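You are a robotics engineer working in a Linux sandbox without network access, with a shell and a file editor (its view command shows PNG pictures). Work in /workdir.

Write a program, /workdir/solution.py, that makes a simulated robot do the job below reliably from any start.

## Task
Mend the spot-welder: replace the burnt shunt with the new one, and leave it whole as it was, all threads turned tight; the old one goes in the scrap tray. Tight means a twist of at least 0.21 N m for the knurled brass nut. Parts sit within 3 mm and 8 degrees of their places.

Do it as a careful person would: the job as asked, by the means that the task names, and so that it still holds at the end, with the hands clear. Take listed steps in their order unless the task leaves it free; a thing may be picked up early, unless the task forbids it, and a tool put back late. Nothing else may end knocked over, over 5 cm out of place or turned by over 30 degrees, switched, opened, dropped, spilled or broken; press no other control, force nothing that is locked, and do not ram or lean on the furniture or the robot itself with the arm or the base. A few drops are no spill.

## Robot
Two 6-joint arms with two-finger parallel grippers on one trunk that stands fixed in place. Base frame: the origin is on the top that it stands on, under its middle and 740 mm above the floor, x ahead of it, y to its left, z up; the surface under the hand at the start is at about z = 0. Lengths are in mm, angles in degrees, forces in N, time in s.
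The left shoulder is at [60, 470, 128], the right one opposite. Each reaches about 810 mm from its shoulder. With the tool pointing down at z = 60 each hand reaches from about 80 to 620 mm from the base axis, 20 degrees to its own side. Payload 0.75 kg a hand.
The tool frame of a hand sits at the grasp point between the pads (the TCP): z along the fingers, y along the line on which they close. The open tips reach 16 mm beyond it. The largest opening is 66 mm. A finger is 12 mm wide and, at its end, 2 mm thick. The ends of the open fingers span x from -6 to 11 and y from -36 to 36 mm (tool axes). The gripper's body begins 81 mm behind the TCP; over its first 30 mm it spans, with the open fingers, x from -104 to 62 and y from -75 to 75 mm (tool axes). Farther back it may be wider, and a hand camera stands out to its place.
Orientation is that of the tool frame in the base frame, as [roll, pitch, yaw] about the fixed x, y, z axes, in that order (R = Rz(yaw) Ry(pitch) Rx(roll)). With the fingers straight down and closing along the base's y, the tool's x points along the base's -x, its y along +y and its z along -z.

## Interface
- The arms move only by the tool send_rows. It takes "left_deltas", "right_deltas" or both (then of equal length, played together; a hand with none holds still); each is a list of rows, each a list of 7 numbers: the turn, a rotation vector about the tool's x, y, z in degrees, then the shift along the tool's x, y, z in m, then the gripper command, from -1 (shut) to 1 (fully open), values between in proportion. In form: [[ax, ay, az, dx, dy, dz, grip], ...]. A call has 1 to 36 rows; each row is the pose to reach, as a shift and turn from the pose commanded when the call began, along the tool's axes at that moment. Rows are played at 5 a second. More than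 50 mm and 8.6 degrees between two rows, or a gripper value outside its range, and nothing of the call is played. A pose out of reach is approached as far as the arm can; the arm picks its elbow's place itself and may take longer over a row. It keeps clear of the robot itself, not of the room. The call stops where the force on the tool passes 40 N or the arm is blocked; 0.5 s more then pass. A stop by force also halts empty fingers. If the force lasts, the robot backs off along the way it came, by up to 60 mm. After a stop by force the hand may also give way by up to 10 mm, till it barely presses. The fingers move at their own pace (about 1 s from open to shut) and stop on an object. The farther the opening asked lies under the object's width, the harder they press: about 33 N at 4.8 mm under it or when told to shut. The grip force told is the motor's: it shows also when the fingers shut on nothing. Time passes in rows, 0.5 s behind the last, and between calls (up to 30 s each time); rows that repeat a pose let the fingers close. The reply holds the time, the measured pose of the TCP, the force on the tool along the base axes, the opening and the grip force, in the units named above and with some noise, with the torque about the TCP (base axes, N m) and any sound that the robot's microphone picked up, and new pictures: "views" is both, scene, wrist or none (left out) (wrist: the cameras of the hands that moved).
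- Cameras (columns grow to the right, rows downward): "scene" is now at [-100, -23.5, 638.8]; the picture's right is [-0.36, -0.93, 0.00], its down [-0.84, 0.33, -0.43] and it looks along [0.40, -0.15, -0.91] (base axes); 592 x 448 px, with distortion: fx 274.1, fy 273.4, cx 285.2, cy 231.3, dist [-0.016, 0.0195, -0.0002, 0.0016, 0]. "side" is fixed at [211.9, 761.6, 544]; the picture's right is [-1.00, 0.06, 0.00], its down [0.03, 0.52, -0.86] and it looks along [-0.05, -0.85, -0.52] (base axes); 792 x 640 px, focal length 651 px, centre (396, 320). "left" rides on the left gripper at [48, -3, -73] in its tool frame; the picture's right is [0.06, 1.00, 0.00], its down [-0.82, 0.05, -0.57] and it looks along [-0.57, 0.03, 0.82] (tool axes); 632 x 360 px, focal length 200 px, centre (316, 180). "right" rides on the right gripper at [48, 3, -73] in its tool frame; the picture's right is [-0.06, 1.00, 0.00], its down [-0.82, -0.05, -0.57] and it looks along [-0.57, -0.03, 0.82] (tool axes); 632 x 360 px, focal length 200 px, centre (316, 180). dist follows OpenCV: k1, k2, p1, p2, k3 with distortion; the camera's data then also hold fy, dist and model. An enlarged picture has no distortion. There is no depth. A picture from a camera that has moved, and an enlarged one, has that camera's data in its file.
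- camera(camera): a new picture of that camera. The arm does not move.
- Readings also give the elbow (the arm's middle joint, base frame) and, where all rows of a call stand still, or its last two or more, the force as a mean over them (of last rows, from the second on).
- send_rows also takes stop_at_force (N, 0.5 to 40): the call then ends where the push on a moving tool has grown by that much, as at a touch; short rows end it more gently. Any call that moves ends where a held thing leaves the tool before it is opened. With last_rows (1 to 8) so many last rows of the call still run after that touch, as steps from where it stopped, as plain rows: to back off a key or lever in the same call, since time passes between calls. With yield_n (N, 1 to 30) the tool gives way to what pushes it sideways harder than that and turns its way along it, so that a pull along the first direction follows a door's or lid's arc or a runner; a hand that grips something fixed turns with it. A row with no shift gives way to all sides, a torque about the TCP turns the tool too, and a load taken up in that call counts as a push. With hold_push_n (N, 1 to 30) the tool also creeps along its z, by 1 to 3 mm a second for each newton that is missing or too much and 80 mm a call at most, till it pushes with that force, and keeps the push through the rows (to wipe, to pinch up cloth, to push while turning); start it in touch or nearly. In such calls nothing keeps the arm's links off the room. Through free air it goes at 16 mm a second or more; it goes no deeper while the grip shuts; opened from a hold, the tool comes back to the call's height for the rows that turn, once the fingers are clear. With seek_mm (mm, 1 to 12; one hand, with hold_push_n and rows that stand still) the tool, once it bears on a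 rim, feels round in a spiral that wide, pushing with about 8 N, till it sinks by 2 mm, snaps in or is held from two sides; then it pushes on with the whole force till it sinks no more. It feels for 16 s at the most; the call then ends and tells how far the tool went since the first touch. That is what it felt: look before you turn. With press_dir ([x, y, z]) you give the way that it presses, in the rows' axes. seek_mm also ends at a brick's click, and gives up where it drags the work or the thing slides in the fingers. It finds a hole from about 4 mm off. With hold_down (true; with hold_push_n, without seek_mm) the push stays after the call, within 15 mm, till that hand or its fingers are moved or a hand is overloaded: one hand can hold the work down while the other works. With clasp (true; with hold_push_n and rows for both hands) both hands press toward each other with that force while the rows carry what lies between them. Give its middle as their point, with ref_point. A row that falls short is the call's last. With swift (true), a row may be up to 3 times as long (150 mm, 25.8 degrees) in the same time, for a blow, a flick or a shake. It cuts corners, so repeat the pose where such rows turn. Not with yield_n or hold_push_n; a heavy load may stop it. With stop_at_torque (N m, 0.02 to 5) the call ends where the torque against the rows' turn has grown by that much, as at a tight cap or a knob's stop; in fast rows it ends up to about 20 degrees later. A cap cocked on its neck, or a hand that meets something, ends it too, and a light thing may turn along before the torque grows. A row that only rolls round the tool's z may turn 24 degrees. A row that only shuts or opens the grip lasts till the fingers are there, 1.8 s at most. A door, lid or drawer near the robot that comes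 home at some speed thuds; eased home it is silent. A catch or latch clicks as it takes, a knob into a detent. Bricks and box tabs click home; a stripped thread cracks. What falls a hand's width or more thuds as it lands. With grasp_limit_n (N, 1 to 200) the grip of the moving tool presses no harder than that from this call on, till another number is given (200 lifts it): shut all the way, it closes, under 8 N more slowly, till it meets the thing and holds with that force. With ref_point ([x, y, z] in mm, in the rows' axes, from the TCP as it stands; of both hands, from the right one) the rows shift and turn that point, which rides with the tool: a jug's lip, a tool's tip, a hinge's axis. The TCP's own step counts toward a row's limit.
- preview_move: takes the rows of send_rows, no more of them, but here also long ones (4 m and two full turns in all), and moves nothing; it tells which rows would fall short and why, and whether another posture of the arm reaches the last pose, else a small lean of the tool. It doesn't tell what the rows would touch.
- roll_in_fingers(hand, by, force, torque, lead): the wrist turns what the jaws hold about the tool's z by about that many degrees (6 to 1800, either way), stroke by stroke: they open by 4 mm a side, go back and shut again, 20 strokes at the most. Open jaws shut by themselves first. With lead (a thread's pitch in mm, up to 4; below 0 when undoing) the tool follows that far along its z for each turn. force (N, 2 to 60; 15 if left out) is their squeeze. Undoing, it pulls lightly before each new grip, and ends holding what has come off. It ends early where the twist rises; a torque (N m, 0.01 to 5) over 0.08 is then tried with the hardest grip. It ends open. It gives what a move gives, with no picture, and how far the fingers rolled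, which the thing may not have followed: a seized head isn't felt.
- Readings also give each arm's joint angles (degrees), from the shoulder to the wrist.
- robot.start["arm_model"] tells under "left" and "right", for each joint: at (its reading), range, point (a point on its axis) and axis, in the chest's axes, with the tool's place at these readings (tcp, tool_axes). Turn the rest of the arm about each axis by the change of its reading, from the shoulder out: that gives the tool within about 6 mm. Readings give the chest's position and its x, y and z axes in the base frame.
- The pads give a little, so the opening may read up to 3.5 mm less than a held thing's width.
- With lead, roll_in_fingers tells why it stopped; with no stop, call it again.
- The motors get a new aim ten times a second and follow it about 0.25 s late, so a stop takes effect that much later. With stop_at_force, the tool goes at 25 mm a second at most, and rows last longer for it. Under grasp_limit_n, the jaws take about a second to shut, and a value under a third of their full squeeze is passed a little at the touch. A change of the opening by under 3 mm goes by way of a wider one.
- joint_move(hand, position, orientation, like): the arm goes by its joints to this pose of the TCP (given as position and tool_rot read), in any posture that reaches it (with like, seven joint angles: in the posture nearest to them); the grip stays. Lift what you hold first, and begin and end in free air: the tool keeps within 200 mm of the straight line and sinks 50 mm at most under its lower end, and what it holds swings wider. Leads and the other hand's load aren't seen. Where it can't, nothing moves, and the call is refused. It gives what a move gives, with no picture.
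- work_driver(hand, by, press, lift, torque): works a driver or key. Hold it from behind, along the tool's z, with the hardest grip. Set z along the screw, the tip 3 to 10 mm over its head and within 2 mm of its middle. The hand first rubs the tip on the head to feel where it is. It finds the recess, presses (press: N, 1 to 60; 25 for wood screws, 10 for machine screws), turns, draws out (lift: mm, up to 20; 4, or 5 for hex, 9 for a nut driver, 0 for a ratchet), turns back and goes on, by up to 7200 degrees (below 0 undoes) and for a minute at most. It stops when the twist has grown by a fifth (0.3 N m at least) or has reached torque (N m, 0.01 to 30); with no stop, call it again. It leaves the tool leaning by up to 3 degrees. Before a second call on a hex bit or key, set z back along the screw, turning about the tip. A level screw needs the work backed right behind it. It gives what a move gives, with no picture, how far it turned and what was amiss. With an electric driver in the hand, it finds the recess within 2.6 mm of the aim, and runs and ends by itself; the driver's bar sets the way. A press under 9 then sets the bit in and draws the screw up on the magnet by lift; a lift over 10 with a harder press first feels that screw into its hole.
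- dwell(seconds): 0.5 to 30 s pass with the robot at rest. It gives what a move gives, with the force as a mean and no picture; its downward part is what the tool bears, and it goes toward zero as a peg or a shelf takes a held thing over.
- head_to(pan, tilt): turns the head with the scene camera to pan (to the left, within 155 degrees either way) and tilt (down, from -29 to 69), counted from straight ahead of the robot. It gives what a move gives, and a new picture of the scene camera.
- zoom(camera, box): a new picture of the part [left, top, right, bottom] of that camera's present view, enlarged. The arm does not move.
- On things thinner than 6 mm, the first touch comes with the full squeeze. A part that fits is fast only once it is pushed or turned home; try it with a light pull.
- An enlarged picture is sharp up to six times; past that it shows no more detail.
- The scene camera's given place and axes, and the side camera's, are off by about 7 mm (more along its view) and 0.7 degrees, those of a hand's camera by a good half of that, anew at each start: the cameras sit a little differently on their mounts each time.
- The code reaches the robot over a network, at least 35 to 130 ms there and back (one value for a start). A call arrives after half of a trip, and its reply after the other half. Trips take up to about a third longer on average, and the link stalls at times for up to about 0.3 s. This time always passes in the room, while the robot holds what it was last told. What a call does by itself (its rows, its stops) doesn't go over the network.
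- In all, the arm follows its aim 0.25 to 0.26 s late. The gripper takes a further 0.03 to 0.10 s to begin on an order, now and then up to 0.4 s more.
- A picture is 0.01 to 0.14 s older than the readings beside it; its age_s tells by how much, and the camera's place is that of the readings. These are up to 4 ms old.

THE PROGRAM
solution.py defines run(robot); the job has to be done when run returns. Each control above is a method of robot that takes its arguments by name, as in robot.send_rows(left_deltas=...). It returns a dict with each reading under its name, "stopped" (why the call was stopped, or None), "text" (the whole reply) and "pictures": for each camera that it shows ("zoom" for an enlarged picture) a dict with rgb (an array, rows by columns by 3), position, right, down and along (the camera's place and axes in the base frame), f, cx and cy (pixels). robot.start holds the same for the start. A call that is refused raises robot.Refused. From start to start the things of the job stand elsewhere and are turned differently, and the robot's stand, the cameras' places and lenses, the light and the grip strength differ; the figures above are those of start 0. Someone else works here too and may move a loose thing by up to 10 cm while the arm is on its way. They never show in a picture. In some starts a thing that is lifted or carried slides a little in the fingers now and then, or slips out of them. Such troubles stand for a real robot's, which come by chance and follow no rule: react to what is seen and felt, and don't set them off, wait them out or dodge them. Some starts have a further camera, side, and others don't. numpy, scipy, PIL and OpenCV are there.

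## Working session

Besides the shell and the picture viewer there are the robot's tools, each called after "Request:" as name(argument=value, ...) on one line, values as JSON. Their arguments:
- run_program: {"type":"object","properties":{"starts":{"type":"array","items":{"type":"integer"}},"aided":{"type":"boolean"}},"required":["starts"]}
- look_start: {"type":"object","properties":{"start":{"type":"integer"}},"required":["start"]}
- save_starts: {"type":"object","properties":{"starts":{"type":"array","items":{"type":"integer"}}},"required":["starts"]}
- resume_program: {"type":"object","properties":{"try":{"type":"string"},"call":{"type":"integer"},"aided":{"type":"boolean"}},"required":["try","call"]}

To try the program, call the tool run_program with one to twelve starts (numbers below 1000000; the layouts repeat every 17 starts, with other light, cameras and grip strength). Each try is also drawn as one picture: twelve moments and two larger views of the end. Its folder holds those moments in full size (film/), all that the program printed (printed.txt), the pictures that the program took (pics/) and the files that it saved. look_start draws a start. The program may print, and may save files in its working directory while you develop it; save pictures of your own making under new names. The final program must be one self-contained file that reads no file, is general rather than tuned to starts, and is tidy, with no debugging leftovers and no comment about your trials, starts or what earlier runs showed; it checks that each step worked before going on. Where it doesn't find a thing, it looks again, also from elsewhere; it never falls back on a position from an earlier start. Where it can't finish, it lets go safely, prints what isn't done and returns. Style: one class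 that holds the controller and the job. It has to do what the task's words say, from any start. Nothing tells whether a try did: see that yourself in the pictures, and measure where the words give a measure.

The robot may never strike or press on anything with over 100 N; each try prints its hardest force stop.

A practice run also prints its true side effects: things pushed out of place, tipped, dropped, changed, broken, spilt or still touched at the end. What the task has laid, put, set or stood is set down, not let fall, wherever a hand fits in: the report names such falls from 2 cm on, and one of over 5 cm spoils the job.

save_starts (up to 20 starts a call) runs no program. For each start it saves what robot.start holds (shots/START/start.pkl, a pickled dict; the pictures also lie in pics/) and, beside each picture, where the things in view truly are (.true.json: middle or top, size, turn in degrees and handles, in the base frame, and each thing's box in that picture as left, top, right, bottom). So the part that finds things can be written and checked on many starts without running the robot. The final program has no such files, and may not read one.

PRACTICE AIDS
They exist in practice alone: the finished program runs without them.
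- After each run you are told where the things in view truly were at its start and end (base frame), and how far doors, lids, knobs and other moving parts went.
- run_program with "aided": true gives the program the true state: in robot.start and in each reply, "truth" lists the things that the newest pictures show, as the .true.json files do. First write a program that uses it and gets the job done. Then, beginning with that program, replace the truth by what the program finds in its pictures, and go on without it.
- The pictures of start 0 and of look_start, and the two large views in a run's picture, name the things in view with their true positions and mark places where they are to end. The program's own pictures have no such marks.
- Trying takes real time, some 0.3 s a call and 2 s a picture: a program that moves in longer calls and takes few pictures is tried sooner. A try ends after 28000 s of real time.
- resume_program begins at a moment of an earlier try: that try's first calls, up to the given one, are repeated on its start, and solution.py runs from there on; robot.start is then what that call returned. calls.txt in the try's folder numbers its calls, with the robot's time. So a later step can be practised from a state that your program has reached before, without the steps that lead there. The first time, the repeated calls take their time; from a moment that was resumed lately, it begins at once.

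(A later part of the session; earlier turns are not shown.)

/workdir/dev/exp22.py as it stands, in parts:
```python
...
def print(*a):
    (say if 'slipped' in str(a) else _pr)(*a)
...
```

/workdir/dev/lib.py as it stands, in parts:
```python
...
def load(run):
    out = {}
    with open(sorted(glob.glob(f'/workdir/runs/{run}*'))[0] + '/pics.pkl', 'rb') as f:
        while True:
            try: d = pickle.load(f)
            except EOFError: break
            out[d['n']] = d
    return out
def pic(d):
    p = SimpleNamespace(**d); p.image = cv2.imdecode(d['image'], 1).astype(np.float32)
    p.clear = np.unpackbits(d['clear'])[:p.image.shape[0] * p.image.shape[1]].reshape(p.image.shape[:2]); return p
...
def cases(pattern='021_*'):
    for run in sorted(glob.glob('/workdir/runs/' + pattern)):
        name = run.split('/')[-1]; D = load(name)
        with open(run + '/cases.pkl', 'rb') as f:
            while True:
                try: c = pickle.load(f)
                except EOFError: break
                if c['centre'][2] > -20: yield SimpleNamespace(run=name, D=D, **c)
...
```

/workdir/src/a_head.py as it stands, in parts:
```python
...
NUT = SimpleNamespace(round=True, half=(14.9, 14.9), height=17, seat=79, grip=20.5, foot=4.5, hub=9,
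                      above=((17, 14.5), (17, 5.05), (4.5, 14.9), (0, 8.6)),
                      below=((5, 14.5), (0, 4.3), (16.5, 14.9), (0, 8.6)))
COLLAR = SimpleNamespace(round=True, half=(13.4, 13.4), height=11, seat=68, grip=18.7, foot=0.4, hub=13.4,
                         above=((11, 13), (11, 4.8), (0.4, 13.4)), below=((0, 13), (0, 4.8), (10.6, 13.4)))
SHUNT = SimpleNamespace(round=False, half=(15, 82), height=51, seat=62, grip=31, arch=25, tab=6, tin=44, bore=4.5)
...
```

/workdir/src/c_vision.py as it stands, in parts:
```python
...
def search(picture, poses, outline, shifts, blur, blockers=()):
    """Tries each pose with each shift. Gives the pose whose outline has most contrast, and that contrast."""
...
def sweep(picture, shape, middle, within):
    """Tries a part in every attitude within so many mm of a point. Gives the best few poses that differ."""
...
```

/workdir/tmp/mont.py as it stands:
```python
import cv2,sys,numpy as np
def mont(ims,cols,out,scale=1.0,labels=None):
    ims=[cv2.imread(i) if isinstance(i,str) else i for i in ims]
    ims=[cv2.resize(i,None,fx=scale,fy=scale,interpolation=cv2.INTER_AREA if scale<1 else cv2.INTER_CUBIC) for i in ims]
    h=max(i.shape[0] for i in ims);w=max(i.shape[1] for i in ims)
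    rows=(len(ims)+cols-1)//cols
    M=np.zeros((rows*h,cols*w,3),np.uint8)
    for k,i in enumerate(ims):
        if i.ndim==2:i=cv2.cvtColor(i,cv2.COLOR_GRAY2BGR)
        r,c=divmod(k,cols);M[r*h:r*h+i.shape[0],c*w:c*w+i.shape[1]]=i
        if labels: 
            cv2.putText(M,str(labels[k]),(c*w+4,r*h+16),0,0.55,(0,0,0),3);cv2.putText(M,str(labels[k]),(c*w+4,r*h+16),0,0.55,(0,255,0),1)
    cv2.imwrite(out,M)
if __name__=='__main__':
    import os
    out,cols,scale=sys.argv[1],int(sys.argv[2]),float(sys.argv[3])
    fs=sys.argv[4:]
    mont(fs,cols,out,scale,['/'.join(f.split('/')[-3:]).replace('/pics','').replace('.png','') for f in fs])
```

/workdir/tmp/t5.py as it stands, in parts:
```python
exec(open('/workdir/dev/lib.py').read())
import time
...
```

```bash
cd /workdir; cat tmp/lg.sh; cat > tmp/sm.sh <<'E'
#!/bin/bash
# summary: RUNDIR FROM TO
awk -v a=$2 -v b=$3 '{n=substr($1,2)+0} n>=a && n<=b' /workdir/runs/$1/out.txt | grep -E '>>>|!!!|truth|=== (recognise|grasp_for|look_at|free_place|look_on_stud|spot|examine|lower)|stopped|force' | grep -v '!!! recognise' | cut -c1-${W:-190}
E
chmod +x tmp/sm.sh; tmp/sm.sh 023_start123 40 580
```

```text
#!/bin/bash
# lg.sh RUN FROM TO [exclude-regex]
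cat /workdir/runs/$1/out.txt | awk -F'[][]' -v a=$2 -v b=$3 '$2>=a && $2<=b' | grep -v -E "${4:-NOTHING}" | sed -e 's/ sd \[.*//' -e 's/stops so far.*N//' -e 's/  t [0-9.]*//' | cut -c1-${W:-200}
[40] === look_on_stud left nut True [-0.25 65.19 79.71] -0.9 tilt 0
[46] truth knurled brass nut [163.0, 105.0, 89.0] yaw -127.0 tilt 0 [80.0, 97.0]
[47] truth knurled brass nut [163.0, 105.0, 89.0] yaw -126.0 tilt 0 [80.0, 97.0]
[54] truth knurled brass nut [163.0, 105.0, 90.0] yaw -166.0 tilt 0 [81.0, 98.0]
[60] truth knurled brass nut [163.0, 105.0, 91.0] yaw 159.0 tilt 0 [82.0, 99.0]
[67] truth knurled brass nut [163.0, 105.0, 92.0] yaw 123.0 tilt 0 [83.0, 101.0]
[73] truth knurled brass nut [163.0, 105.0, 93.0] yaw 89.0 tilt 0 [85.0, 102.0]
[74] truth knurled brass nut [163.0, 105.0, 93.0] yaw 90.0 tilt 0 [85.0, 102.0]
[80] truth knurled brass nut [163.0, 105.0, 94.0] yaw 52.0 tilt 0 [86.0, 103.0]
[90] truth knurled brass nut [163.0, 105.0, 96.0] yaw 14.0 tilt 1 [87.0, 105.0]
[91] truth knurled brass nut [163.0, 104.0, 102.0] yaw 14.0 tilt 1 [93.0, 110.0]
[92] truth knurled brass nut [162.0, 107.0, 104.0] yaw 14.0 tilt 1 [95.0, 112.0]
[93] truth knurled brass nut [163.0, 105.0, 108.0] yaw 14.0 tilt 1 [99.0, 117.0]
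[95] === free_place left  [-114. 150. 0.] tilt 0 q [ 92. 1. 133. 0. 47. 94.]
[95] !!! DROP left nut row 1 of 8
[96] truth knurled brass nut [163.0, 105.0, 95.0] yaw 12.0 tilt 0 [86.0, 103.0]
[98] >>> find left nut
[113] === look_on_stud left nut True [-0.41 65.27 88.01] -0.9 tilt 0
[121] === look_on_stud left nut True [-0.03 65.11 87.21] -0.9 tilt 0
[126] truth knurled brass nut [163.0, 106.0, 99.0] yaw 13.0 tilt 0 [91.0, 108.0]
[127] truth knurled brass nut [163.0, 107.0, 103.0] yaw 13.0 tilt 0 [94.0, 111.0]
[128] truth knurled brass nut [162.0, 107.0, 107.0] yaw 13.0 tilt 0 [98.0, 115.0]
[130] truth knurled brass nut [163.0, 107.0, 107.0] yaw 13.0 tilt 0 [98.0, 115.0]
[130] === free_place left  [-114. 150. 0.] tilt 0 q [ 91. 1. 133. 0. 46. 94.]
[131] truth knurled brass nut [162.0, 108.0, 135.0] yaw 13.0 tilt 0 [126.0, 144.0]
[132] truth knurled brass nut [70.0, 169.0, 138.0] yaw -157.0 tilt 1 [129.0, 147.0]
[133] truth knurled brass nut [51.0, 188.0, 138.0] yaw -110.0 tilt 1 [129.0, 146.0]
[134] truth knurled brass nut [51.0, 190.0, 47.0] yaw -110.0 tilt 1 [38.0, 56.0]
[135] !!! sight left False
[137] truth knurled brass nut [49.0, 189.0, 19.0] yaw -110.0 tilt 1 [11.0, 28.0]
[138] truth knurled brass nut [49.0, 189.0, 14.0] yaw -110.0 tilt 1 [6.0, 23.0]
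[139] truth knurled brass nut [49.0, 190.0, 11.0] yaw -110.0 tilt 1 [3.0, 20.0]
[140] truth knurled brass nut [49.0, 189.0, 10.0] yaw -110.0 tilt 0 [1.0, 18.0]
[141] truth knurled brass nut [49.0, 189.0, 9.0] yaw -110.0 tilt 1 [0.0, 17.0]
[142] truth knurled brass nut [49.0, 188.0, 9.0] yaw -110.0 tilt 0 [0.0, 17.0]
[142] === lower left 0.9623070494994472
[145] >>> see_through lay_aside right nut
[158] === look_on_stud right nut True [ 0.01 -65.35 79.24] -0.9 tilt 0
[167] truth knurled brass nut [163.0, -25.0, 89.0] yaw -130.0 tilt 0 [80.0, 97.0]
[168] truth knurled brass nut [163.0, -25.0, 89.0] yaw -129.0 tilt 0 [80.0, 97.0]
[178] truth knurled brass nut [163.0, -25.0, 90.0] yaw -166.0 tilt 0 [81.0, 98.0]
[179] truth knurled brass nut [163.0, -25.0, 90.0] yaw -165.0 tilt 0 [81.0, 98.0]
[185] truth knurled brass nut [163.0, -25.0, 91.0] yaw 159.0 tilt 0 [82.0, 99.0]
[191] truth knurled brass nut [163.0, -25.0, 92.0] yaw 122.0 tilt 0 [83.0, 101.0]
[197] truth knurled brass nut [163.0, -25.0, 93.0] yaw 84.0 tilt 0 [85.0, 102.0]
[203] truth knurled brass nut [163.0, -25.0, 94.0] yaw 47.0 tilt 0 [86.0, 103.0]
[204] truth knurled brass nut [163.0, -25.0, 94.0] yaw 48.0 tilt 0 [86.0, 103.0]
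[212] truth knurled brass nut [163.0, -25.0, 97.0] yaw 13.0 tilt 2 [88.0, 106.0]
[213] truth knurled brass nut [163.0, -25.0, 98.0] yaw 14.0 tilt 2 [89.0, 107.0]
[214] truth knurled brass nut [163.0, -26.0, 104.0] yaw 14.0 tilt 1 [95.0, 113.0]
[215] truth knurled brass nut [163.0, -27.0, 106.0] yaw 14.0 tilt 1 [97.0, 114.0]
[216] truth knurled brass nut [163.0, -27.0, 110.0] yaw 14.0 tilt 1 [101.0, 119.0]
[218] truth knurled brass nut [163.0, -27.0, 111.0] yaw 14.0 tilt 1 [102.0, 120.0]
[218] === free_place right  [-114. -195. 0.] tilt 0 q [ 90. 6. 126. 0. 51. 94.]
[218] !!! DROP right nut row 3 of 10
[219] truth knurled brass nut [147.0, -235.0, 15.0] yaw 0.0 tilt 90 [-5.0, 35.0]
[219] truth scrap tray [203.0, -317.0, 15.0] yaw -90.0 tilt 0 [0.0, 30.0]
[221] >>> find right nut
[232] === recognise right nut True [ -16.37 -283.93 14.88] 179.4 tilt 90
[232] === grasp_for right nut  [ -16.37 -283.93 14.88] 179.4 tilt 90 proper False w 29.8 open 44.8 cost 104 slant 16 left 29 q [ 74.46 5.22 128.72 -9.58 62.51 -4.58] 0.4s
[238] === look_at right right nut True [ -16.04 -284.65 13.47] -0.5 tilt 90
[241] === look_at right right nut True [ -16.2 -285.3 13.35] -0.5 tilt 90
[244] truth knurled brass nut [146.0, -235.0, 15.0] yaw 0.0 tilt 90 [-5.0, 35.0]
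[245] truth knurled brass nut [145.0, -233.0, 30.0] yaw 0.0 tilt 90 [10.0, 49.0]
[247] === free_place right  [-118.11 -194.99 3.67] tilt 25 q [115. 19. 120. -43. 73. 145.]
[248] truth knurled brass nut [146.0, -235.0, 136.0] yaw 0.0 tilt 90 [117.0, 155.0]
[249] truth knurled brass nut [56.0, -153.0, 135.0] yaw -102.0 tilt 30 [119.0, 152.0]
[250] truth knurled brass nut [53.0, -151.0, 47.0] yaw -102.0 tilt 30 [30.0, 63.0]
[253] truth knurled brass nut [54.0, -151.0, 17.0] yaw -102.0 tilt 34 [-1.0, 34.0]
[254] truth knurled brass nut [54.0, -152.0, 12.0] yaw -102.0 tilt 34 [-5.0, 29.0]
[256] truth knurled brass nut [54.0, -151.0, 12.0] yaw -102.0 tilt 34 [-5.0, 29.0]
[256] === lower right 6.719440547332763
[259] truth knurled brass nut [47.0, -151.0, 9.0] yaw -106.0 tilt 0 [0.0, 17.0]
[259] >>> find right nut
[265] === recognise right nut True [-116.68 -191.55 -0.16] 161.1 tilt 0
[265] >>> see_through lay_aside right collar
[279] truth pressure collar [163.0, -24.0, 79.0] yaw -90.0 tilt 0 [73.0, 85.0]
[280] truth pressure collar [163.0, -24.0, 84.0] yaw -90.0 tilt 0 [78.0, 89.0]
[281] truth pressure collar [163.0, -26.0, 86.0] yaw -90.0 tilt 0 [81.0, 92.0]
[282] truth pressure collar [163.0, -24.0, 92.0] yaw -90.0 tilt 0 [87.0, 98.0]
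[283] truth pressure collar [163.0, -24.0, 97.0] yaw -90.0 tilt 0 [91.0, 102.0]
[284] truth pressure collar [163.0, -24.0, 101.0] yaw -90.0 tilt 1 [96.0, 107.0]
[285] truth pressure collar [163.0, -25.0, 105.0] yaw -90.0 tilt 0 [99.0, 111.0]
[287] === free_place right  [-192. -201. -0.4] tilt 0 q [104. 7. 125. 0. 51. 108.]
[287] !!! DROP right collar row 2 of 9
[290] >>> find right collar
[301] === look_on_stud right collar True [ -0.34 -65.28 68.06] -0.9 tilt 0
[312] truth pressure collar [163.0, -26.0, 77.0] yaw -90.0 tilt 0 [71.0, 82.0]
[313] truth pressure collar [163.0, -26.0, 81.0] yaw -90.0 tilt 0 [75.0, 86.0]
[314] truth pressure collar [163.0, -26.0, 87.0] yaw -90.0 tilt 0 [81.0, 92.0]
[315] truth pressure collar [163.0, -25.0, 92.0] yaw -90.0 tilt 0 [86.0, 97.0]
[316] truth pressure collar [163.0, -26.0, 97.0] yaw -90.0 tilt 0 [91.0, 103.0]
[317] truth pressure collar [163.0, -26.0, 102.0] yaw -90.0 tilt 0 [96.0, 107.0]
[318] truth pressure collar [163.0, -27.0, 106.0] yaw -90.0 tilt 0 [100.0, 112.0]
[320] === free_place right  [-192. -201. -0.4] tilt 0 q [104. 7. 125. 0. 51. 108.]
[321] truth pressure collar [163.0, -28.0, 135.0] yaw -90.0 tilt 1 [129.0, 141.0]
[322] truth pressure collar [-27.0, -157.0, 136.0] yaw -91.0 tilt 1 [130.0, 141.0]
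[323] truth pressure collar [-26.0, -158.0, 45.0] yaw -90.0 tilt 1 [39.0, 51.0]
[324] truth pressure collar [-26.0, -159.0, 45.0] yaw -90.0 tilt 1 [39.0, 51.0]
[326] truth pressure collar [-27.0, -161.0, 14.0] yaw -90.0 tilt 1 [9.0, 20.0]
[327] truth pressure collar [-29.0, -160.0, 8.0] yaw -90.0 tilt 0 [3.0, 14.0]
[328] truth pressure collar [-29.0, -161.0, 6.0] yaw -90.0 tilt 0 [0.0, 11.0]
[330] truth pressure collar [-30.0, -160.0, 6.0] yaw -90.0 tilt 0 [0.0, 11.0]
[330] === lower right 1.6493785926688318
[333] >>> see_through lay_aside left collar
[346] truth pressure collar [163.0, 104.0, 74.0] yaw -90.0 tilt 0 [68.0, 79.0]
[347] truth pressure collar [162.0, 105.0, 79.0] yaw -90.0 tilt 0 [73.0, 84.0]
[348] truth pressure collar [163.0, 104.0, 86.0] yaw -90.0 tilt 0 [80.0, 91.0]
[349] truth pressure collar [163.0, 104.0, 89.0] yaw -90.0 tilt 0 [84.0, 95.0]
[350] truth pressure collar [163.0, 104.0, 95.0] yaw -90.0 tilt 0 [89.0, 100.0]
[351] truth pressure collar [163.0, 103.0, 101.0] yaw -90.0 tilt 0 [96.0, 107.0]
[352] truth pressure collar [163.0, 102.0, 108.0] yaw -90.0 tilt 0 [102.0, 114.0]
[354] === free_place left  [-114. 228. -0.4] tilt 0 q [ 92. -12. 149. 0. 44. 95.]
[354] !!! DROP left collar row 0 of 7
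[355] truth pressure collar [171.0, 85.0, 74.0] yaw 108.0 tilt 180 [68.0, 79.0]
[357] >>> find left collar
[364] === recognise left collar True [ 7.62 45.34 67.29] 164.6 tilt 0
[364] === grasp_for left collar  [ 7.62 45.34 67.29] 164.6 tilt 0 proper True w 26.8 open 41.8 cost -6 slant 0 left 0 q [ 73.57 13.18 100.83 0.5 66.56 -29.08] 0.4s
[370] === look_at left left collar True [ 7.64 44.74 68.66] -105.4 tilt 0
[373] === look_at left left collar True [ 7.86 44.72 68.46] -105.4 tilt 0
[376] truth pressure collar [170.0, 85.0, 74.0] yaw 108.0 tilt 180 [68.0, 79.0]
[377] truth pressure collar [170.0, 85.0, 98.0] yaw 108.0 tilt 180 [93.0, 104.0]
[379] truth pressure collar [170.0, 85.0, 99.0] yaw 108.0 tilt 180 [93.0, 104.0]
[379] === free_place left  [-114. 228. -0.4] tilt 0 q [ 92. -12. 149. 0. 44. 95.]
[380] truth pressure collar [170.0, 86.0, 136.0] yaw 108.0 tilt 180 [131.0, 142.0]
[381] truth pressure collar [52.0, 266.0, 136.0] yaw -146.0 tilt 179 [130.0, 142.0]
[382] truth pressure collar [52.0, 269.0, 42.0] yaw -145.0 tilt 179 [36.0, 47.0]
[383] truth pressure collar [52.0, 269.0, 41.0] yaw -145.0 tilt 179 [36.0, 47.0]
[385] truth pressure collar [50.0, 267.0, 16.0] yaw -145.0 tilt 179 [10.0, 22.0]
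[386] truth pressure collar [50.0, 267.0, 11.0] yaw -146.0 tilt 179 [5.0, 17.0]
[387] truth pressure collar [50.0, 267.0, 10.0] yaw -146.0 tilt 179 [4.0, 16.0]
[388] truth pressure collar [50.0, 267.0, 8.0] yaw -146.0 tilt 178 [2.0, 14.0]
[389] truth pressure collar [49.0, 267.0, 6.0] yaw -146.0 tilt 178 [0.0, 12.0]
[390] truth pressure collar [49.0, 267.0, 6.0] yaw -145.0 tilt 179 [0.0, 11.0]
[391] truth pressure collar [49.0, 267.0, 6.0] yaw -145.0 tilt 180 [0.0, 11.0]
[391] === lower left 1.35727985748089
[394] >>> see_through scrap burnt shunt
[398] === look_at scrap tray True [ 43.06 -357.03 0. ] 89.4 tilt 0
[411] truth burnt shunt [163.0, 39.0, 88.0] yaw -90.0 tilt 0 [62.0, 113.0]
[412] truth burnt shunt [164.0, 40.0, 89.0] yaw -90.0 tilt 0 [63.0, 115.0]
[414] truth burnt shunt [163.0, 39.0, 92.0] yaw -90.0 tilt 0 [66.0, 117.0]
[415] truth burnt shunt [163.0, 40.0, 93.0] yaw -90.0 tilt 0 [66.0, 119.0]
[416] truth burnt shunt [163.0, 39.0, 95.0] yaw -90.0 tilt 0 [69.0, 121.0]
[417] truth burnt shunt [163.0, 41.0, 96.0] yaw -90.0 tilt 0 [69.0, 122.0]
[418] truth burnt shunt [163.0, 39.0, 97.0] yaw -90.0 tilt 0 [72.0, 123.0]
[419] truth burnt shunt [163.0, 39.0, 98.0] yaw -90.0 tilt 0 [72.0, 124.0]
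[420] truth burnt shunt [163.0, 40.0, 101.0] yaw -90.0 tilt 1 [75.0, 127.0]
[421] truth burnt shunt [163.0, 39.0, 103.0] yaw -90.0 tilt 0 [77.0, 129.0]
[422] truth burnt shunt [163.0, 41.0, 104.0] yaw -90.0 tilt 1 [78.0, 130.0]
[423] truth burnt shunt [162.0, 39.0, 105.0] yaw -90.0 tilt 0 [79.0, 130.0]
[424] truth burnt shunt [164.0, 39.0, 105.0] yaw -90.0 tilt 0 [80.0, 131.0]
[425] truth burnt shunt [163.0, 39.0, 107.0] yaw -90.0 tilt 0 [82.0, 133.0]
[426] truth burnt shunt [163.0, 40.0, 108.0] yaw -90.0 tilt 1 [82.0, 135.0]
[427] truth burnt shunt [163.0, 39.0, 111.0] yaw -90.0 tilt 0 [85.0, 137.0]
[428] truth burnt shunt [163.0, 40.0, 112.0] yaw -90.0 tilt 0 [86.0, 138.0]
[429] truth burnt shunt [164.0, 40.0, 112.0] yaw -90.0 tilt 1 [86.0, 138.0]
[430] truth burnt shunt [163.0, 39.0, 114.0] yaw -90.0 tilt 0 [88.0, 140.0]
[431] truth burnt shunt [163.0, 41.0, 115.0] yaw -90.0 tilt 1 [89.0, 142.0]
[432] truth burnt shunt [164.0, 39.0, 115.0] yaw -90.0 tilt 0 [89.0, 141.0]
[433] truth burnt shunt [164.0, 38.0, 118.0] yaw -90.0 tilt 0 [92.0, 144.0]
[434] truth burnt shunt [163.0, 40.0, 119.0] yaw -90.0 tilt 1 [93.0, 146.0]
[435] truth burnt shunt [163.0, 39.0, 119.0] yaw -90.0 tilt 1 [93.0, 146.0]
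[436] truth burnt shunt [162.0, 38.0, 121.0] yaw -90.0 tilt 0 [95.0, 147.0]
[437] truth burnt shunt [163.0, 39.0, 122.0] yaw -90.0 tilt 1 [95.0, 148.0]
[438] truth burnt shunt [164.0, 37.0, 123.0] yaw -90.0 tilt 0 [97.0, 149.0]
[439] truth burnt shunt [162.0, 38.0, 124.0] yaw -90.0 tilt 0 [97.0, 150.0]
[441] truth burnt shunt [161.0, 36.0, 126.0] yaw -90.0 tilt 0 [100.0, 152.0]
[441] !!! DROP burnt shunt row 2 of 23
[442] truth burnt shunt [60.0, 40.0, 15.0] yaw -55.0 tilt 90 [0.0, 30.0]
[444] >>> find burnt shunt
[451] === recognise burnt shunt True [ 57.56 -29.36 56.99] -91.8 tilt 94
[452] === look_at scrap tray True [ 43. -357.09 0. ] 89.4 tilt 0
[452] === grasp_for burnt shunt  [ 57.56 -29.36 77.49] -91.8 tilt 94 proper False w 30 open 38 cost 207 slant 12 left 36 q [ 80.47 28.83 76.17 -11.42 75.96 -90.8 ] 0.4s
[459] !!! look_at right burnt shunt False [ 57.56 -29.36 77.49] 88.2 tilt 94
[459] PRINT !!! Starting the step over, as the burnt shunt is not where it was.
[459] >>> find burnt shunt
[466] === recognise burnt shunt True [ 67.61 -19.99 99.15] -128.7 tilt 120
[467] === look_at scrap tray True [ 43.12 -357.09 0. ] 89.5 tilt 0
[467] === grasp_for burnt shunt  [ 67.61 -19.99 99.15] -128.7 tilt 120 proper False w 50 open 58 cost 203 slant 55 left 29 q [ 85.41 18.1 111.28 -80.95 38.9 -31.03] 0.2s
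[474] === look_at right burnt shunt True [ 72.6 -36.31 85.65] 45.1 tilt 120
[474] === grasp_for burnt shunt  [ 72.6 -36.31 99.65] 45.1 tilt 120 proper False w 50 open 56 cost 457 slant 55 left 38 q [ 85.63 17.54 111.02 -77.08 44.01 149.18] 0.8s
[481] !!! sight right False
[482] !!! look_at right burnt shunt False [ 72.6 -36.31 99.65] -134.9 tilt 120
[482] PRINT !!! Starting the step over, as the burnt shunt is not where it was.
[482] >>> find burnt shunt
[489] === recognise burnt shunt True [51.61 -0.55 87.54] 177.5 tilt 28
[490] === look_at scrap tray True [ 43.12 -357.08 0. ] 89.4 tilt 0
[490] === grasp_for burnt shunt  [51.61 -0.55 87.54] 177.5 tilt 28 proper True w 50 open 65 cost 14 slant 6 left 0 q [ 74.76 44.13 43.34 -3.37 99.99 -96.99] 0.2s
[494] PRINT !!! Starting the step over, as the right hand cannot reach its goal.
[494] >>> find burnt shunt
[500] === recognise burnt shunt True [ 44.13 29.53 101.83] -1.4 tilt 40
[501] === look_at scrap tray True [ 43.22 -357.09 0. ] 89.4 tilt 0
[501] === grasp_for burnt shunt  [ 44.13 29.53 101.83] -1.4 tilt 40 proper True w 30 open 45 cost 37 slant 28 left 0 q [ 83.78 25.73 74.16 -25.89 70.64 3.77] 0.2s
[508] !!! look_at right burnt shunt False [ 44.13 29.53 101.83] 178.6 tilt 40
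[508] PRINT !!! Starting the step over, as the burnt shunt is not where it was.
[508] >>> find burnt shunt
[514] === recognise burnt shunt True [ 35.24 19.39 118.97] 176.3 tilt 40
[515] === look_at scrap tray True [ 43.39 -357.09 0. ] 89.4 tilt 0
[515] === grasp_for burnt shunt  [ 35.24 19.39 118.97] 176.3 tilt 40 proper False w 30 open 45 cost 122 slant 25 left 0 q [ 84.84 42.64 40.64 -23.81 92.62 -0.55] 0.5s
[519] PRINT !!! Starting the step over, as the right hand cannot reach its goal.
[519] >>> find burnt shunt
[525] === recognise burnt shunt True [48.49 1.8 93.52] -2.4 tilt 27
[526] === look_at scrap tray True [ 39.73 -357.11 -0. ] 89.4 tilt 0
[526] === grasp_for burnt shunt  [48.49 1.8 76.52] -2.4 tilt 27 proper True w 50 open 65 cost 21 slant 6 left 0 q [ 73.73 32.97 65.34 -0.01 78.91 -102.59] 0.3s
[533] !!! look_at right burnt shunt False [48.49 1.8 76.52] 177.6 tilt 27
[533] PRINT !!! Starting the step over, as the burnt shunt is not where it was.
[533] >>> find burnt shunt
[539] === recognise burnt shunt True [ 40.14 19.09 117.62] -179.2 tilt 50
[540] === look_at scrap tray True [ 39.67 -357.08 -0.01] 89.4 tilt 0
[540] === grasp_for burnt shunt  [ 40.14 19.09 118.12] -179.2 tilt 50 proper False w 30 open 45 cost 135 slant 40 left 0 q [ 89.92 41.27 49.74 -38.61 87.84 3.65] 0.5s
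[547] === look_at right burnt shunt True [ 45.86 22.46 110.18] -1.1 tilt 50
[553] === look_at right burnt shunt True [ 43.55 22.77 110.21] 0.2 tilt 50
[559] PRINT !!! Starting the step over, as the fingers missed the burnt shunt.
[559] >>> find burnt shunt
[566] === recognise burnt shunt True [ 42.65 28.97 105.45] -1.4 tilt 43
[567] === look_at scrap tray True [ 43.08 -357.06 -0.01] 89.5 tilt 0
[567] === grasp_for burnt shunt  [ 42.65 28.97 105.45] -1.4 tilt 43 proper True w 50 open 65 cost 44 slant 43 left 0 q [ 80.08 16.35 98. -32.73 32.97 100.46] 0.2s
[574] !!! look_at right burnt shunt False [ 42.65 28.97 105.45] -1.4 tilt 43
[574] PRINT !!! FAILED burnt shunt the burnt shunt is not where it was
```

```bash
cd /workdir && cat > tmp/sm.py <<'E'
import sys, re
run, a, b = sys.argv[1], int(sys.argv[2]), int(sys.argv[3]); pat = sys.argv[4] if len(sys.argv) > 4 else 'NOTHING'
truth = None; fit = mer = ''
for l in open(f'/workdir/runs/{run}/out.txt'):
    l = l.rstrip(); n = int(l[1:l.index(']')])
    if ' truth ' in l and 'tray' not in l: truth = l.split('truth ')[1]
    if ' fit ' in l: fit = re.search(r'fit (\d+) \S+ share (\S+ \d+)', l).expand(r'#\1 \2')
    if ' merits ' in l: mer = 'm' + re.search(r'\((\d+),', l).group(1)
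    if not a <= n <= b: continue
    l = re.sub(r'(left|right) (?=(left|right|burnt|new))', '', l).replace('=== ', '').replace('PRINT !!! Starting the step over, as', 'RETRY')
    l = re.sub(r'(\d)\.\d*(?=[ \]])', r'\1', l) if 'grasp_for' in l or 'recognise' in l or 'look_' in l or 'free_pl' in l else l
    if '>>> find' in l: print(l, '|', truth or 'same'); truth = None
    elif '>>>' in l or 'RETRY' in l or 'FAILED' in l or 'PRINT' in l: print(l[:150])
    elif '] recognise' in l: print(l, mer, fit)
    elif 'look_at ' in l and ' fit ' not in l and 'tray' not in l: print(l, fit)
    elif '] grasp_for' in l: print('  grasp', l.split('proper ')[1])
    elif '] free_place' in l and 'tilt 0' not in l: print(l)
    elif re.search(pat, l): print(l[:170], *([fit] if 'merits' in l else []))
E
python3 tmp/sm.py 023_start123 442 466 'merits'; python3 tmp/sm.py 023_start128 535 570 merits;  python3 tmp/sm.py 023_start129 480 590 merits
```

```text
[444] >>> find burnt shunt | burnt shunt [60.0, 40.0, 15.0] yaw -55.0 tilt 90 [0.0, 30.0]
[451] merits [(168, 94), (141, 141), (125, 123), (109, 62), (98, 150), (95, 24), (79, 26), (78, 44)] lead [12. 2. 30.] found [ 69. -29. 35.] #127 0.76 189
[451] recognise burnt shunt True [ 57 -29 56] -91 tilt 94 m168 #127 0.76 189
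  grasp False w 30 open 38 cost 207 slant 12 left 36 q [ 80 28 76 -11 75 -90 ] 0.4s
[459] !!! look_at burnt shunt False [ 57 -29 77] 88 tilt 94 #131 0.49 74
[459] RETRY the burnt shunt is not where it was.
[459] >>> find burnt shunt | same
[466] merits [(177, 120), (170, 119), (163, 46), (162, 129), (143, 125), (127, 115), (124, 58), (105, 120)] lead [ 32. -29. 76.] found [ 68. -20. 99.] #132 0.65 225
[466] recognise burnt shunt True [ 67 -19 99] -128 tilt 120 m177 #132 0.65 225
[539] >>> find burnt shunt | pressure collar [147.0, -226.0, 6.0] yaw -14.0 tilt 180 [0.0, 11.0]
[545] merits [(156, 95), (149, 48), (135, 130), (126, 142), (119, 62), (102, 137), (102, 47), (97, 34)] lead [17. -6. 30.] found [ 46. -29. 49.] #201 0.74 202
[545] recognise burnt shunt True [ 32 -27 69] -92 tilt 95 m156 #201 0.74 202
  grasp False w 30 open 45 cost 111 slant 50 left 0 q [ 85 27 93 -53 71 -71] 0.1s
[553] !!! look_at burnt shunt False [ 32 -27 90] 87 tilt 95 #205 0.44 84
[553] RETRY the burnt shunt is not where it was.
[553] >>> find burnt shunt | same
[560] merits [(182, 52), (178, 121), (164, 139), (160, 35), (151, 86), (151, 127), (140, 137), (129, 101)] lead [ 7. -27. 88.] found [55. 29. 81.] #206 0.68 193
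[560] recognise burnt shunt True [ 40 29 101] -0 tilt 52 m182 #206 0.68 193
  grasp True w 30 open 45 cost 46 slant 40 left 0 q [ 72 11 100 -36 41 -3] 0.1s
[568] !!! look_at burnt shunt False [ 40 29 113] 179 tilt 52 #210 0.42 130
[568] RETRY the burnt shunt is not where it was.
[568] >>> find burnt shunt | same
[489] >>> find burnt shunt | pressure collar [150.0, 140.0, 6.0] yaw -86.0 tilt 180 [0.0, 11.0]
[494] merits [(155, 148), (135, 134), (129, 132), (125, 131), (115, 82), (113, 133), (89, 125), (89, 92)] lead [ 17. -40. 30.] found [10. -3. 73.] #150 0.51 143
[494] recognise burnt shunt True [-2 -2 91] -1 tilt 148 m155 #150 0.51 143
  grasp False w 30 open 38 cost 412 slant 34 left 113 q [ 70 18 104 -34 37 5] 0.6s
[501] !!! look_at burnt shunt False [-2 -2 91] -1 tilt 148 #154 0.25 47
[501] RETRY the burnt shunt is not where it was.
[501] >>> find burnt shunt | same
[506] merits [(628, 17), (349, 161), (268, 119), (257, 114), (232, 7), (218, 151), (199, 24), (194, 40)] lead [10. -8. 70.] found [-23. 8. 52.] #155 0.97 329
[506] recognise burnt shunt True [-25 7 56] -19 tilt 18 m628 #155 0.97 329
  grasp True w 30 open 45 cost 4 slant 6 left 0 q [65 29 69 7 85 -5] 0.2s
[513] look_at burnt shunt True [-22 7 50] 160 tilt 18 #159 0.93 292
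[518] look_at burnt shunt True [-22 7 50] 160 tilt 18 #160 0.90 225
[542] look_at burnt shunt True [ 41 -355 4 ] 89 tilt 0 #171 0.99 322
[542] >>> see_through put_on new shunt
  grasp True w 50 open 65 cost -8 slant 0 left 0 q [ 28 12 114 -2 53 -33 ] 0.3s
[549] look_at new shunt True [116 313 -0] -64 tilt 0 #174 0.91 304
[552] look_at new shunt True [116 313 -1] -64 tilt 0 #175 0.83 225
[561] >>> find new shunt | same
[567] merits [(201, 63), (188, 39), (166, 63), (153, 128), (148, 131), (146, 63), (138, 63), (138, 131)] lead [ 4. 2. 148.] found [ 6. 15. 146.] #178 0.56 155
[567] recognise new shunt True [ 17 16 130 ] -176 tilt 64 m201 #178 0.56 155
  grasp False w 50 open 65 cost 107 slant 39 left 0 q [ 55 10 101 34 42 3] 0.2s
[573] !!! look_at new shunt False [ 17 16 129 ] 3 tilt 64 #181 0.37 111
[573] RETRY the new shunt is not where it was.
[573] >>> find new shunt | same
[578] merits [(196, 57), (188, 49), (180, 132), (174, 47), (158, 69), (157, 56), (149, 132), (144, 128)] lead [ 6. 36. 141.] found [ 29. 25. 140.] #182 0.48 151
[578] recognise new shunt True [ 43 26 119] -172 tilt 58 m196 #182 0.48 151
  grasp True w 50 open 65 cost 39 slant 51 left 0 q [ 72 7 113 -65 26 -66] 0.2s
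[585] !!! look_at new shunt False [ 43 26 119] -172 tilt 58 #185 0.32 104
[585] RETRY the new shunt is not where it was.
[585] >>> find new shunt | same
```

```bash
cd /workdir && cat > tmp/t9.py <<'E'
exec(open('/workdir/dev/lib.py').read())
import re
def items():
    for c in cases():
        yield c.run, c.part, c.D[c.n[0]], c.D[c.n[1]], c.D[c.n[2]], c.centre + (3, -3, 5), c.centre
    for run in sorted(glob.glob('/workdir/runs/023_*')):
        name = run.split('/')[-1]; D = load(name); cnt = 0
        whole = [n for n, d in D.items() if d['arm'] is None and d['target'] is None]
        for l in open(run + '/out.txt'):
            n = int(l[1:l.index(']')])
            if '>>> see_through' in l: ref = min(w for w in whole if w > n); part = ' '.join(l.split()[-2:]); cnt = 0
            if ' merits ' in l and D[n]['arm'] is None:
                cnt += 1
                if cnt > (5 if 'shunt' in part else 12): continue
                key = part if 'shunt' in part else part.split()[1]
                T = [np.array(o['centre']) for o in D[n]['truth'] if key in o['name'] and 'centre' in o] or [np.zeros(3)]
                yield name, part, D[ref], D[max(w for w in whole if w < n)], D[n], D[n]['target'], min(T, key=lambda t: norm(t - D[n]['target']))
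out = []
for i, (run, part, a, b, z, lead, true) in enumerate(items()):
    if i % 2 != int(sys.argv[1]): continue
    shape = SHUNT if 'shunt' in part else NUT if 'nut' in part else COLLAR
    p = pic(z); within = 14 + 0.35 * shape.half[1]
    out.append((run, part, a, b, z, lead, true, sweep(p, shape, lead, within)))
pickle.dump(out, open('tmp/rec%s.pkl' % sys.argv[1], 'wb'))
E
time (python3 tmp/t9.py 0 & python3 tmp/t9.py 1; wait)
```

```text
real	3m11.890s
user	6m3.745s
sys	0m1.326s
```

```bash
cd /workdir && python3 tmp/sm.py 023_start128 90 345; echo; python3 tmp/sm.py 023_start124 420 520;  echo; python3 tmp/sm.py 023_start129 95 200
```

```text
[100] >>> find left nut | knurled brass nut [89.0, 180.0, 15.0] yaw -111.0 tilt 90 [-7.0, 36.0]
[113] recognise left nut True [-182 184 24] 107 tilt 140 m73 #41 0.50 66
  grasp False w 29 open 44 cost 210 slant 28 left 67 q [ 73 -6 148 47 22 103] 0.6s
[119] !!! look_at left nut False [-182 184 24] -111 tilt 140 #44 0.39 60
[119] RETRY the left nut is not where it was.
[119] >>> find left nut | same
[133] recognise left nut True [-184 180 24] 111 tilt 133 m72 #53 0.43 69
  grasp False w 29 open 44 cost 217 slant 22 left 76 q [ 77 -5 143 29 26 -52] 1.0s
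[139] !!! look_at left nut False [-184 180 24] 69 tilt 133 #56 0.48 70
[139] RETRY the left nut is not where it was.
[139] >>> find left nut | same
[153] recognise left nut True [-182 185 25] 60 tilt 147 m74 #65 0.47 71
  grasp False w 29 open 44 cost 274 slant 21 left 82 q [ 71 0 136 30 42 97] 1.2s
[159] !!! look_at left nut False [-182 185 26] -137 tilt 147 #68 0.35 46
[159] RETRY the left nut is not where it was.
[159] >>> find left nut | same
[173] recognise left nut True [-180 188 23] -154 tilt 171 m73 #77 0.43 68
  grasp False w 29 open 44 cost 284 slant 46 left 90 q [117 11 134 -54 58 132] 1.0s
[179] !!! look_at left nut False [-180 188 22] 160 tilt 171 #80 0.43 66
[179] RETRY the left nut is not where it was.
[179] >>> find left nut | same
[193] recognise left nut True [-179 179 24] 146 tilt 125 m74 #89 0.46 73
  grasp False w 29 open 44 cost 205 slant 29 left 52 q [ 103 -6 147 -51 28 -104] 1.2s
[200] !!! look_at left nut False [-179 179 24] -54 tilt 125 #92 0.31 47
[200] PRINT !!! FAILED left nut the left nut is not where it was
[200] >>> see_through lay_aside right nut
[268] >>> find right nut | knurled brass nut [189.0, -46.0, 15.0] yaw 19.0 tilt 90 [-6.0, 36.0]
[280] recognise right nut True [-73 -36 21] 24 tilt 145 m91 #106 0.51 80
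  grasp False w 29 open 44 cost 277 slant 21 left 89 q [ 66 15 113 17 33 85] 1.7s
[286] !!! look_at right nut False [-73 -36 21] 134 tilt 145 #109 0.23 36
[286] RETRY the right nut is not where it was.
[286] >>> find right nut | same
[300] recognise right nut True [-71 -44 14] -160 tilt 90 m88 #118 0.70 109
  grasp False w 29 open 44 cost 117 slant 31 left 14 q [ 81 42 70 -18 92 -23] 0.9s
[307] !!! look_at right nut False [-71 -44 15] 20 tilt 90 #121 0.43 66
[307] RETRY the right nut is not where it was.
[307] >>> find right nut | same
[322] recognise right nut True [-74 -37 21] 19 tilt 138 m91 #130 0.52 82
  grasp False w 29 open 44 cost 295 slant 12 left 104 q [ 77 25 95 -14 60 84 ] 4.2s
[328] !!! look_at right nut False [-74 -37 22] 179 tilt 138 #133 0.38 57
[328] RETRY the right nut is not where it was.
[328] >>> find right nut | same
[342] recognise right nut True [-72 -44 14] -160 tilt 90 m95 #142 0.74 116
  grasp False w 29 open 44 cost 120 slant 31 left 23 q [ 81 41 72 -19 91 156] 0.8s

[429] >>> find left collar | pressure collar [208.0, 50.0, 23.0] yaw 14.0 tilt 90 [6.0, 40.0]
[443] recognise left collar True [-5 6 22] -144 tilt 82 m63 #144 0.68 75
  grasp False w 11 open 17 cost 497 slant 49 left 90 q [ 89 39 83 -44 85 118] 15.1s
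[450] !!! look_at left collar False [-5 6 23] -174 tilt 82 #147 0.45 34
[450] RETRY the left collar is not where it was.
[450] >>> find left collar | same
[467] recognise left collar True [-5 6 23] -144 tilt 82 m57 #158 0.61 65
  grasp False w 11 open 17 cost 577 slant 49 left 90 q [ 89 39 84 -44 85 119] 17.0s
[474] look_at left collar True [ 2 8 18] 175 tilt 82 #161 0.64 50
[478] look_at left collar True [ 5 9 19] 175 tilt 82 #162 0.31 42
[487] RETRY the left hand does not come to its goal.
[487] >>> find left collar | pressure collar [208.0, 51.0, 23.0] yaw 13.0 tilt 90 [6.0, 40.0]
[490] RETRY the left hand met something.
[490] >>> find left collar | burnt shunt [219.0, 40.0, 91.0] yaw -90.0 tilt 16 [62.0, 120.0]
[497] recognise left collar True [-10 36 9] -166 tilt 0 m122 #164 0.89 111
  grasp False w 26 open 32 cost 433 slant 52 left 7 q [ 90 38 88 -45 87 135] 12.3s
[504] look_at left collar True [-12 34 10] 28 tilt 0 #167 0.68 91
[508] look_at left collar True [-13 32 9] 28 tilt 0 #168 0.58 78

[101] >>> find left nut | knurled brass nut [161.0, 160.0, 9.0] yaw 62.0 tilt 180 [0.0, 17.0]
[106] recognise left nut True [-102 169 17] -123 tilt 179 m182 #34 0.91 145
  grasp False w 29 open 44 cost 297 slant 37 left 96 q [ 86 27 102 -23 81 -25] 1.8s
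[112] look_at left nut True [-103 169 18] 56 tilt 179 #37 0.84 128
[115] look_at left nut True [-103 169 18] 56 tilt 179 #38 0.85 129
[121] free_place left  [-219 228 16] tilt 97 q [122 13 131 -42 70 150]
[134] >>> find left nut | knurled brass nut [53.0, 210.0, 15.0] yaw 90.0 tilt 90 [-4.0, 33.0]
[140] recognise left nut True [-218 220 15 ] -86 tilt 91 m96 #48 0.82 128
  grasp False w 29 open 44 cost 97 slant 24 left 22 q [ 74 5 132 23 57 59] 0.3s
[146] look_at left nut True [-220 222 7] 106 tilt 91 #51 0.65 103
[149] look_at left nut True [-218 219 8] 106 tilt 91 #52 0.51 50
[153] RETRY the left hand met something.
[153] >>> find left nut | same
[165] recognise left nut True [-219 217 16] -75 tilt 98 m81 #60 0.58 90
  grasp False w 29 open 44 cost 116 slant 39 left 23 q [ 69 13 126 30 69 -132] 0.5s
[172] look_at left nut True [-219 220 17 ] -46 tilt 98 #63 0.50 66
[175] look_at left nut True [-218 220 18] -46 tilt 98 #64 0.53 68
[181] free_place left  [-261 192 2] tilt 16 q [ 78 11 132 42 57 48]
[196] >>> find left nut | knurled brass nut [3.0, 182.0, 9.0] yaw -169.0 tilt 0 [0.0, 17.0]
```

```bash
cd /workdir && python3 tmp/mont.py tmp/m.jpg 3 0.8 runs/023_start128/fit{041,044,106,118,121}_0* runs/023_start129/fit0{48,51,52,60}_0* runs/023_start124/fit{144,147,161}_0*; W=170 tmp/lg.sh 023_start129 141 153 'truth'; W=150 tmp/lg.sh 023_start124 476 491 'truth|fit'
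```

```text
[141] L call<swing [-182.1 216.6 151.7] z [-23.3 4.1] F [-0.1, -0.2, 1.7] Tz -0.05 w 40.8 0.0 q6 68.1 
[142] L call<relax [-182.3 217.1 151.8] z [-23.3 4.2] F [0.4, -0.2, 0.6] Tz 0.01 w 40.8 0.1 q6 68.1 
[143] L call<set_grip [-182.4 217.1 151.7] z [-23.3 4.2] F [0.5, 2.0, 0.4] Tz -0.03 w 44.7 0.0 q6 68.1 
[144] L call<glide [-185.2 217.8 79.7] z [-23.5 4.5] F [0.3, -0.6, 2.0] Tz 0.0 w 44.7 0.0 q6 63.5 
[145] fit 49 sight share 0.85 40 moved [-0.06 0.01 -0.03 -0. -0.25 -0.09]
[145] fit 50 sight share 0.86 42 moved [-0.05 0.8 -0.14 2.05 0.32 -3.21]
[145] !!! sight left False
[146] fit 51 look_at share 0.65 103 moved [-0. 1.35 0.38 -0.44 0.89 -1.56]
[146] === look_at left left nut True [-220.67 222.29 7.44] 106.8 tilt 91
[147] L call<glide [-185.9 218.2 54. ] z [-23.2 4.6] F [0.8, -0.4, 2.7] Tz 0.03 w 44.7 0.1 q6 61.1 
[148] L call<glide [-196.4 219.5 28.9] z [-23.4 4.5] F [1.4, -0.5, 3.0] Tz 0.01 w 44.7 0.1 q6 59.8 
[149] fit 52 look_at share 0.51 50 moved [-0. -1. -0.07 0.3 0.03 1.53]
[149] === look_at left left nut True [-218.77 219.92 8.97] 106.8 tilt 91
[150] L call<glide [-199.9 218.3 20.1] z [-23.4 4.2] F [7.4, 4.4, 23.8] Tz 0.12 w 43.2 0.1 q6 59.0 
[151] L call<glide [-199.9 218.3 20.1] z [-23.4 4.3] F [4.8, 12.5, 27.0] Tz 0.27 w 43.2 0.1 q6 58.8 
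[152] L call<glide [-199.8 218.1 20.1] z [-23.4 4.4] F [7.0, 11.7, 30.7] Tz 0.1 w 42.9 0.1 q6 58.8 
[153] L call<glide [-199.8 219.4 20.2] z [-23.5 4.4] F [0.0, 4.5, 5.5] Tz 0.09 w 45.6 0.2 q6 58.8 stopped in row 3 (left hand): the force on the tool passed its limit at 
[153] PRINT !!! Starting the step over, as the left hand met something.
[153] >>> find left nut
[476] L call<glide [-15.9 5.1 38.6] z [39.2 18.6] F [-1.2, -2.7, 2.1] Tz -0.02 w 17.1 0.0 q6 118.7 
[477] L call<glide [-15.9 5.9 37.8] z [39. 18.8] F [-1.7, 1.7, 0.4] Tz -0.09 w 17.1 0.1 q6 118.7 
[478] === look_at left left collar True [ 5.5 9.19 19.89] 175.0 tilt 82
[479] L call<glide [-11.5 8.6 28. ] z [39.3 17.9] F [-6.7, -5.5, 3.8] Tz -0.18 w 16.4 0.1 q6 119.0 
[480] L call<glide [-11.5 8.6 28. ] z [39.3 17.9] F [-9.2, -1.4, 5.7] Tz -0.21 w 16.4 0.1 q6 119.1 
[481] L call<glide [-11.5 8.5 28.1] z [39.3 17.9] F [-11.5, 1.2, 2.3] Tz -0.32 w 16.4 0.0 q6 119.1 
[482] L call<glide [-11.5 8.5 28.1] z [39.3 17.9] F [-11.4, 3.5, 1.3] Tz -0.41 w 16.4 0.1 q6 119.0 
[483] L call<glide [-11.5 8.5 28.1] z [39.3 17.9] F [-15.1, 1.9, 2.6] Tz -0.47 w 16.4 0.0 q6 119.0 
[484] L call<glide [-11.5 8.4 28.2] z [39.3 17.9] F [-14.9, 0.4, 2.2] Tz -0.56 w 16.1 0.1 q6 119.0 
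[485] L call<glide [-11.4 8.3 28.2] z [39.3 17.9] F [-16.1, 5.6, 4.9] Tz -0.75 w 16.1 0.1 q6 119.0 
[486] L call<glide [-11.4 8.2 28.2] z [39.3 17.9] F [-17.8, 6.8, 6.0] Tz -0.85 w 16.1 0.0 q6 119.0 
[487] L call<glide [-11.4 8.1 28.2] z [39.2 17.9] F [-19.5, 1.8, 5.6] Tz -0.7 w 15.8 0.0 q6 119.0 
[487] PRINT !!! Starting the step over, as the left hand does not come to its goal.
[487] >>> find left collar
[490] L call<glide [-13.6 23.9 53. ] z [36.2 24. ] F [-0.7, -0.9, -0.2] Tz -0.02 w 16.7 0.1 q6 109.6 stopped in row 12 (left hand): the force on the t
[490] PRINT !!! Starting the step over, as the left hand met something.
[490] >>> find left collar
```

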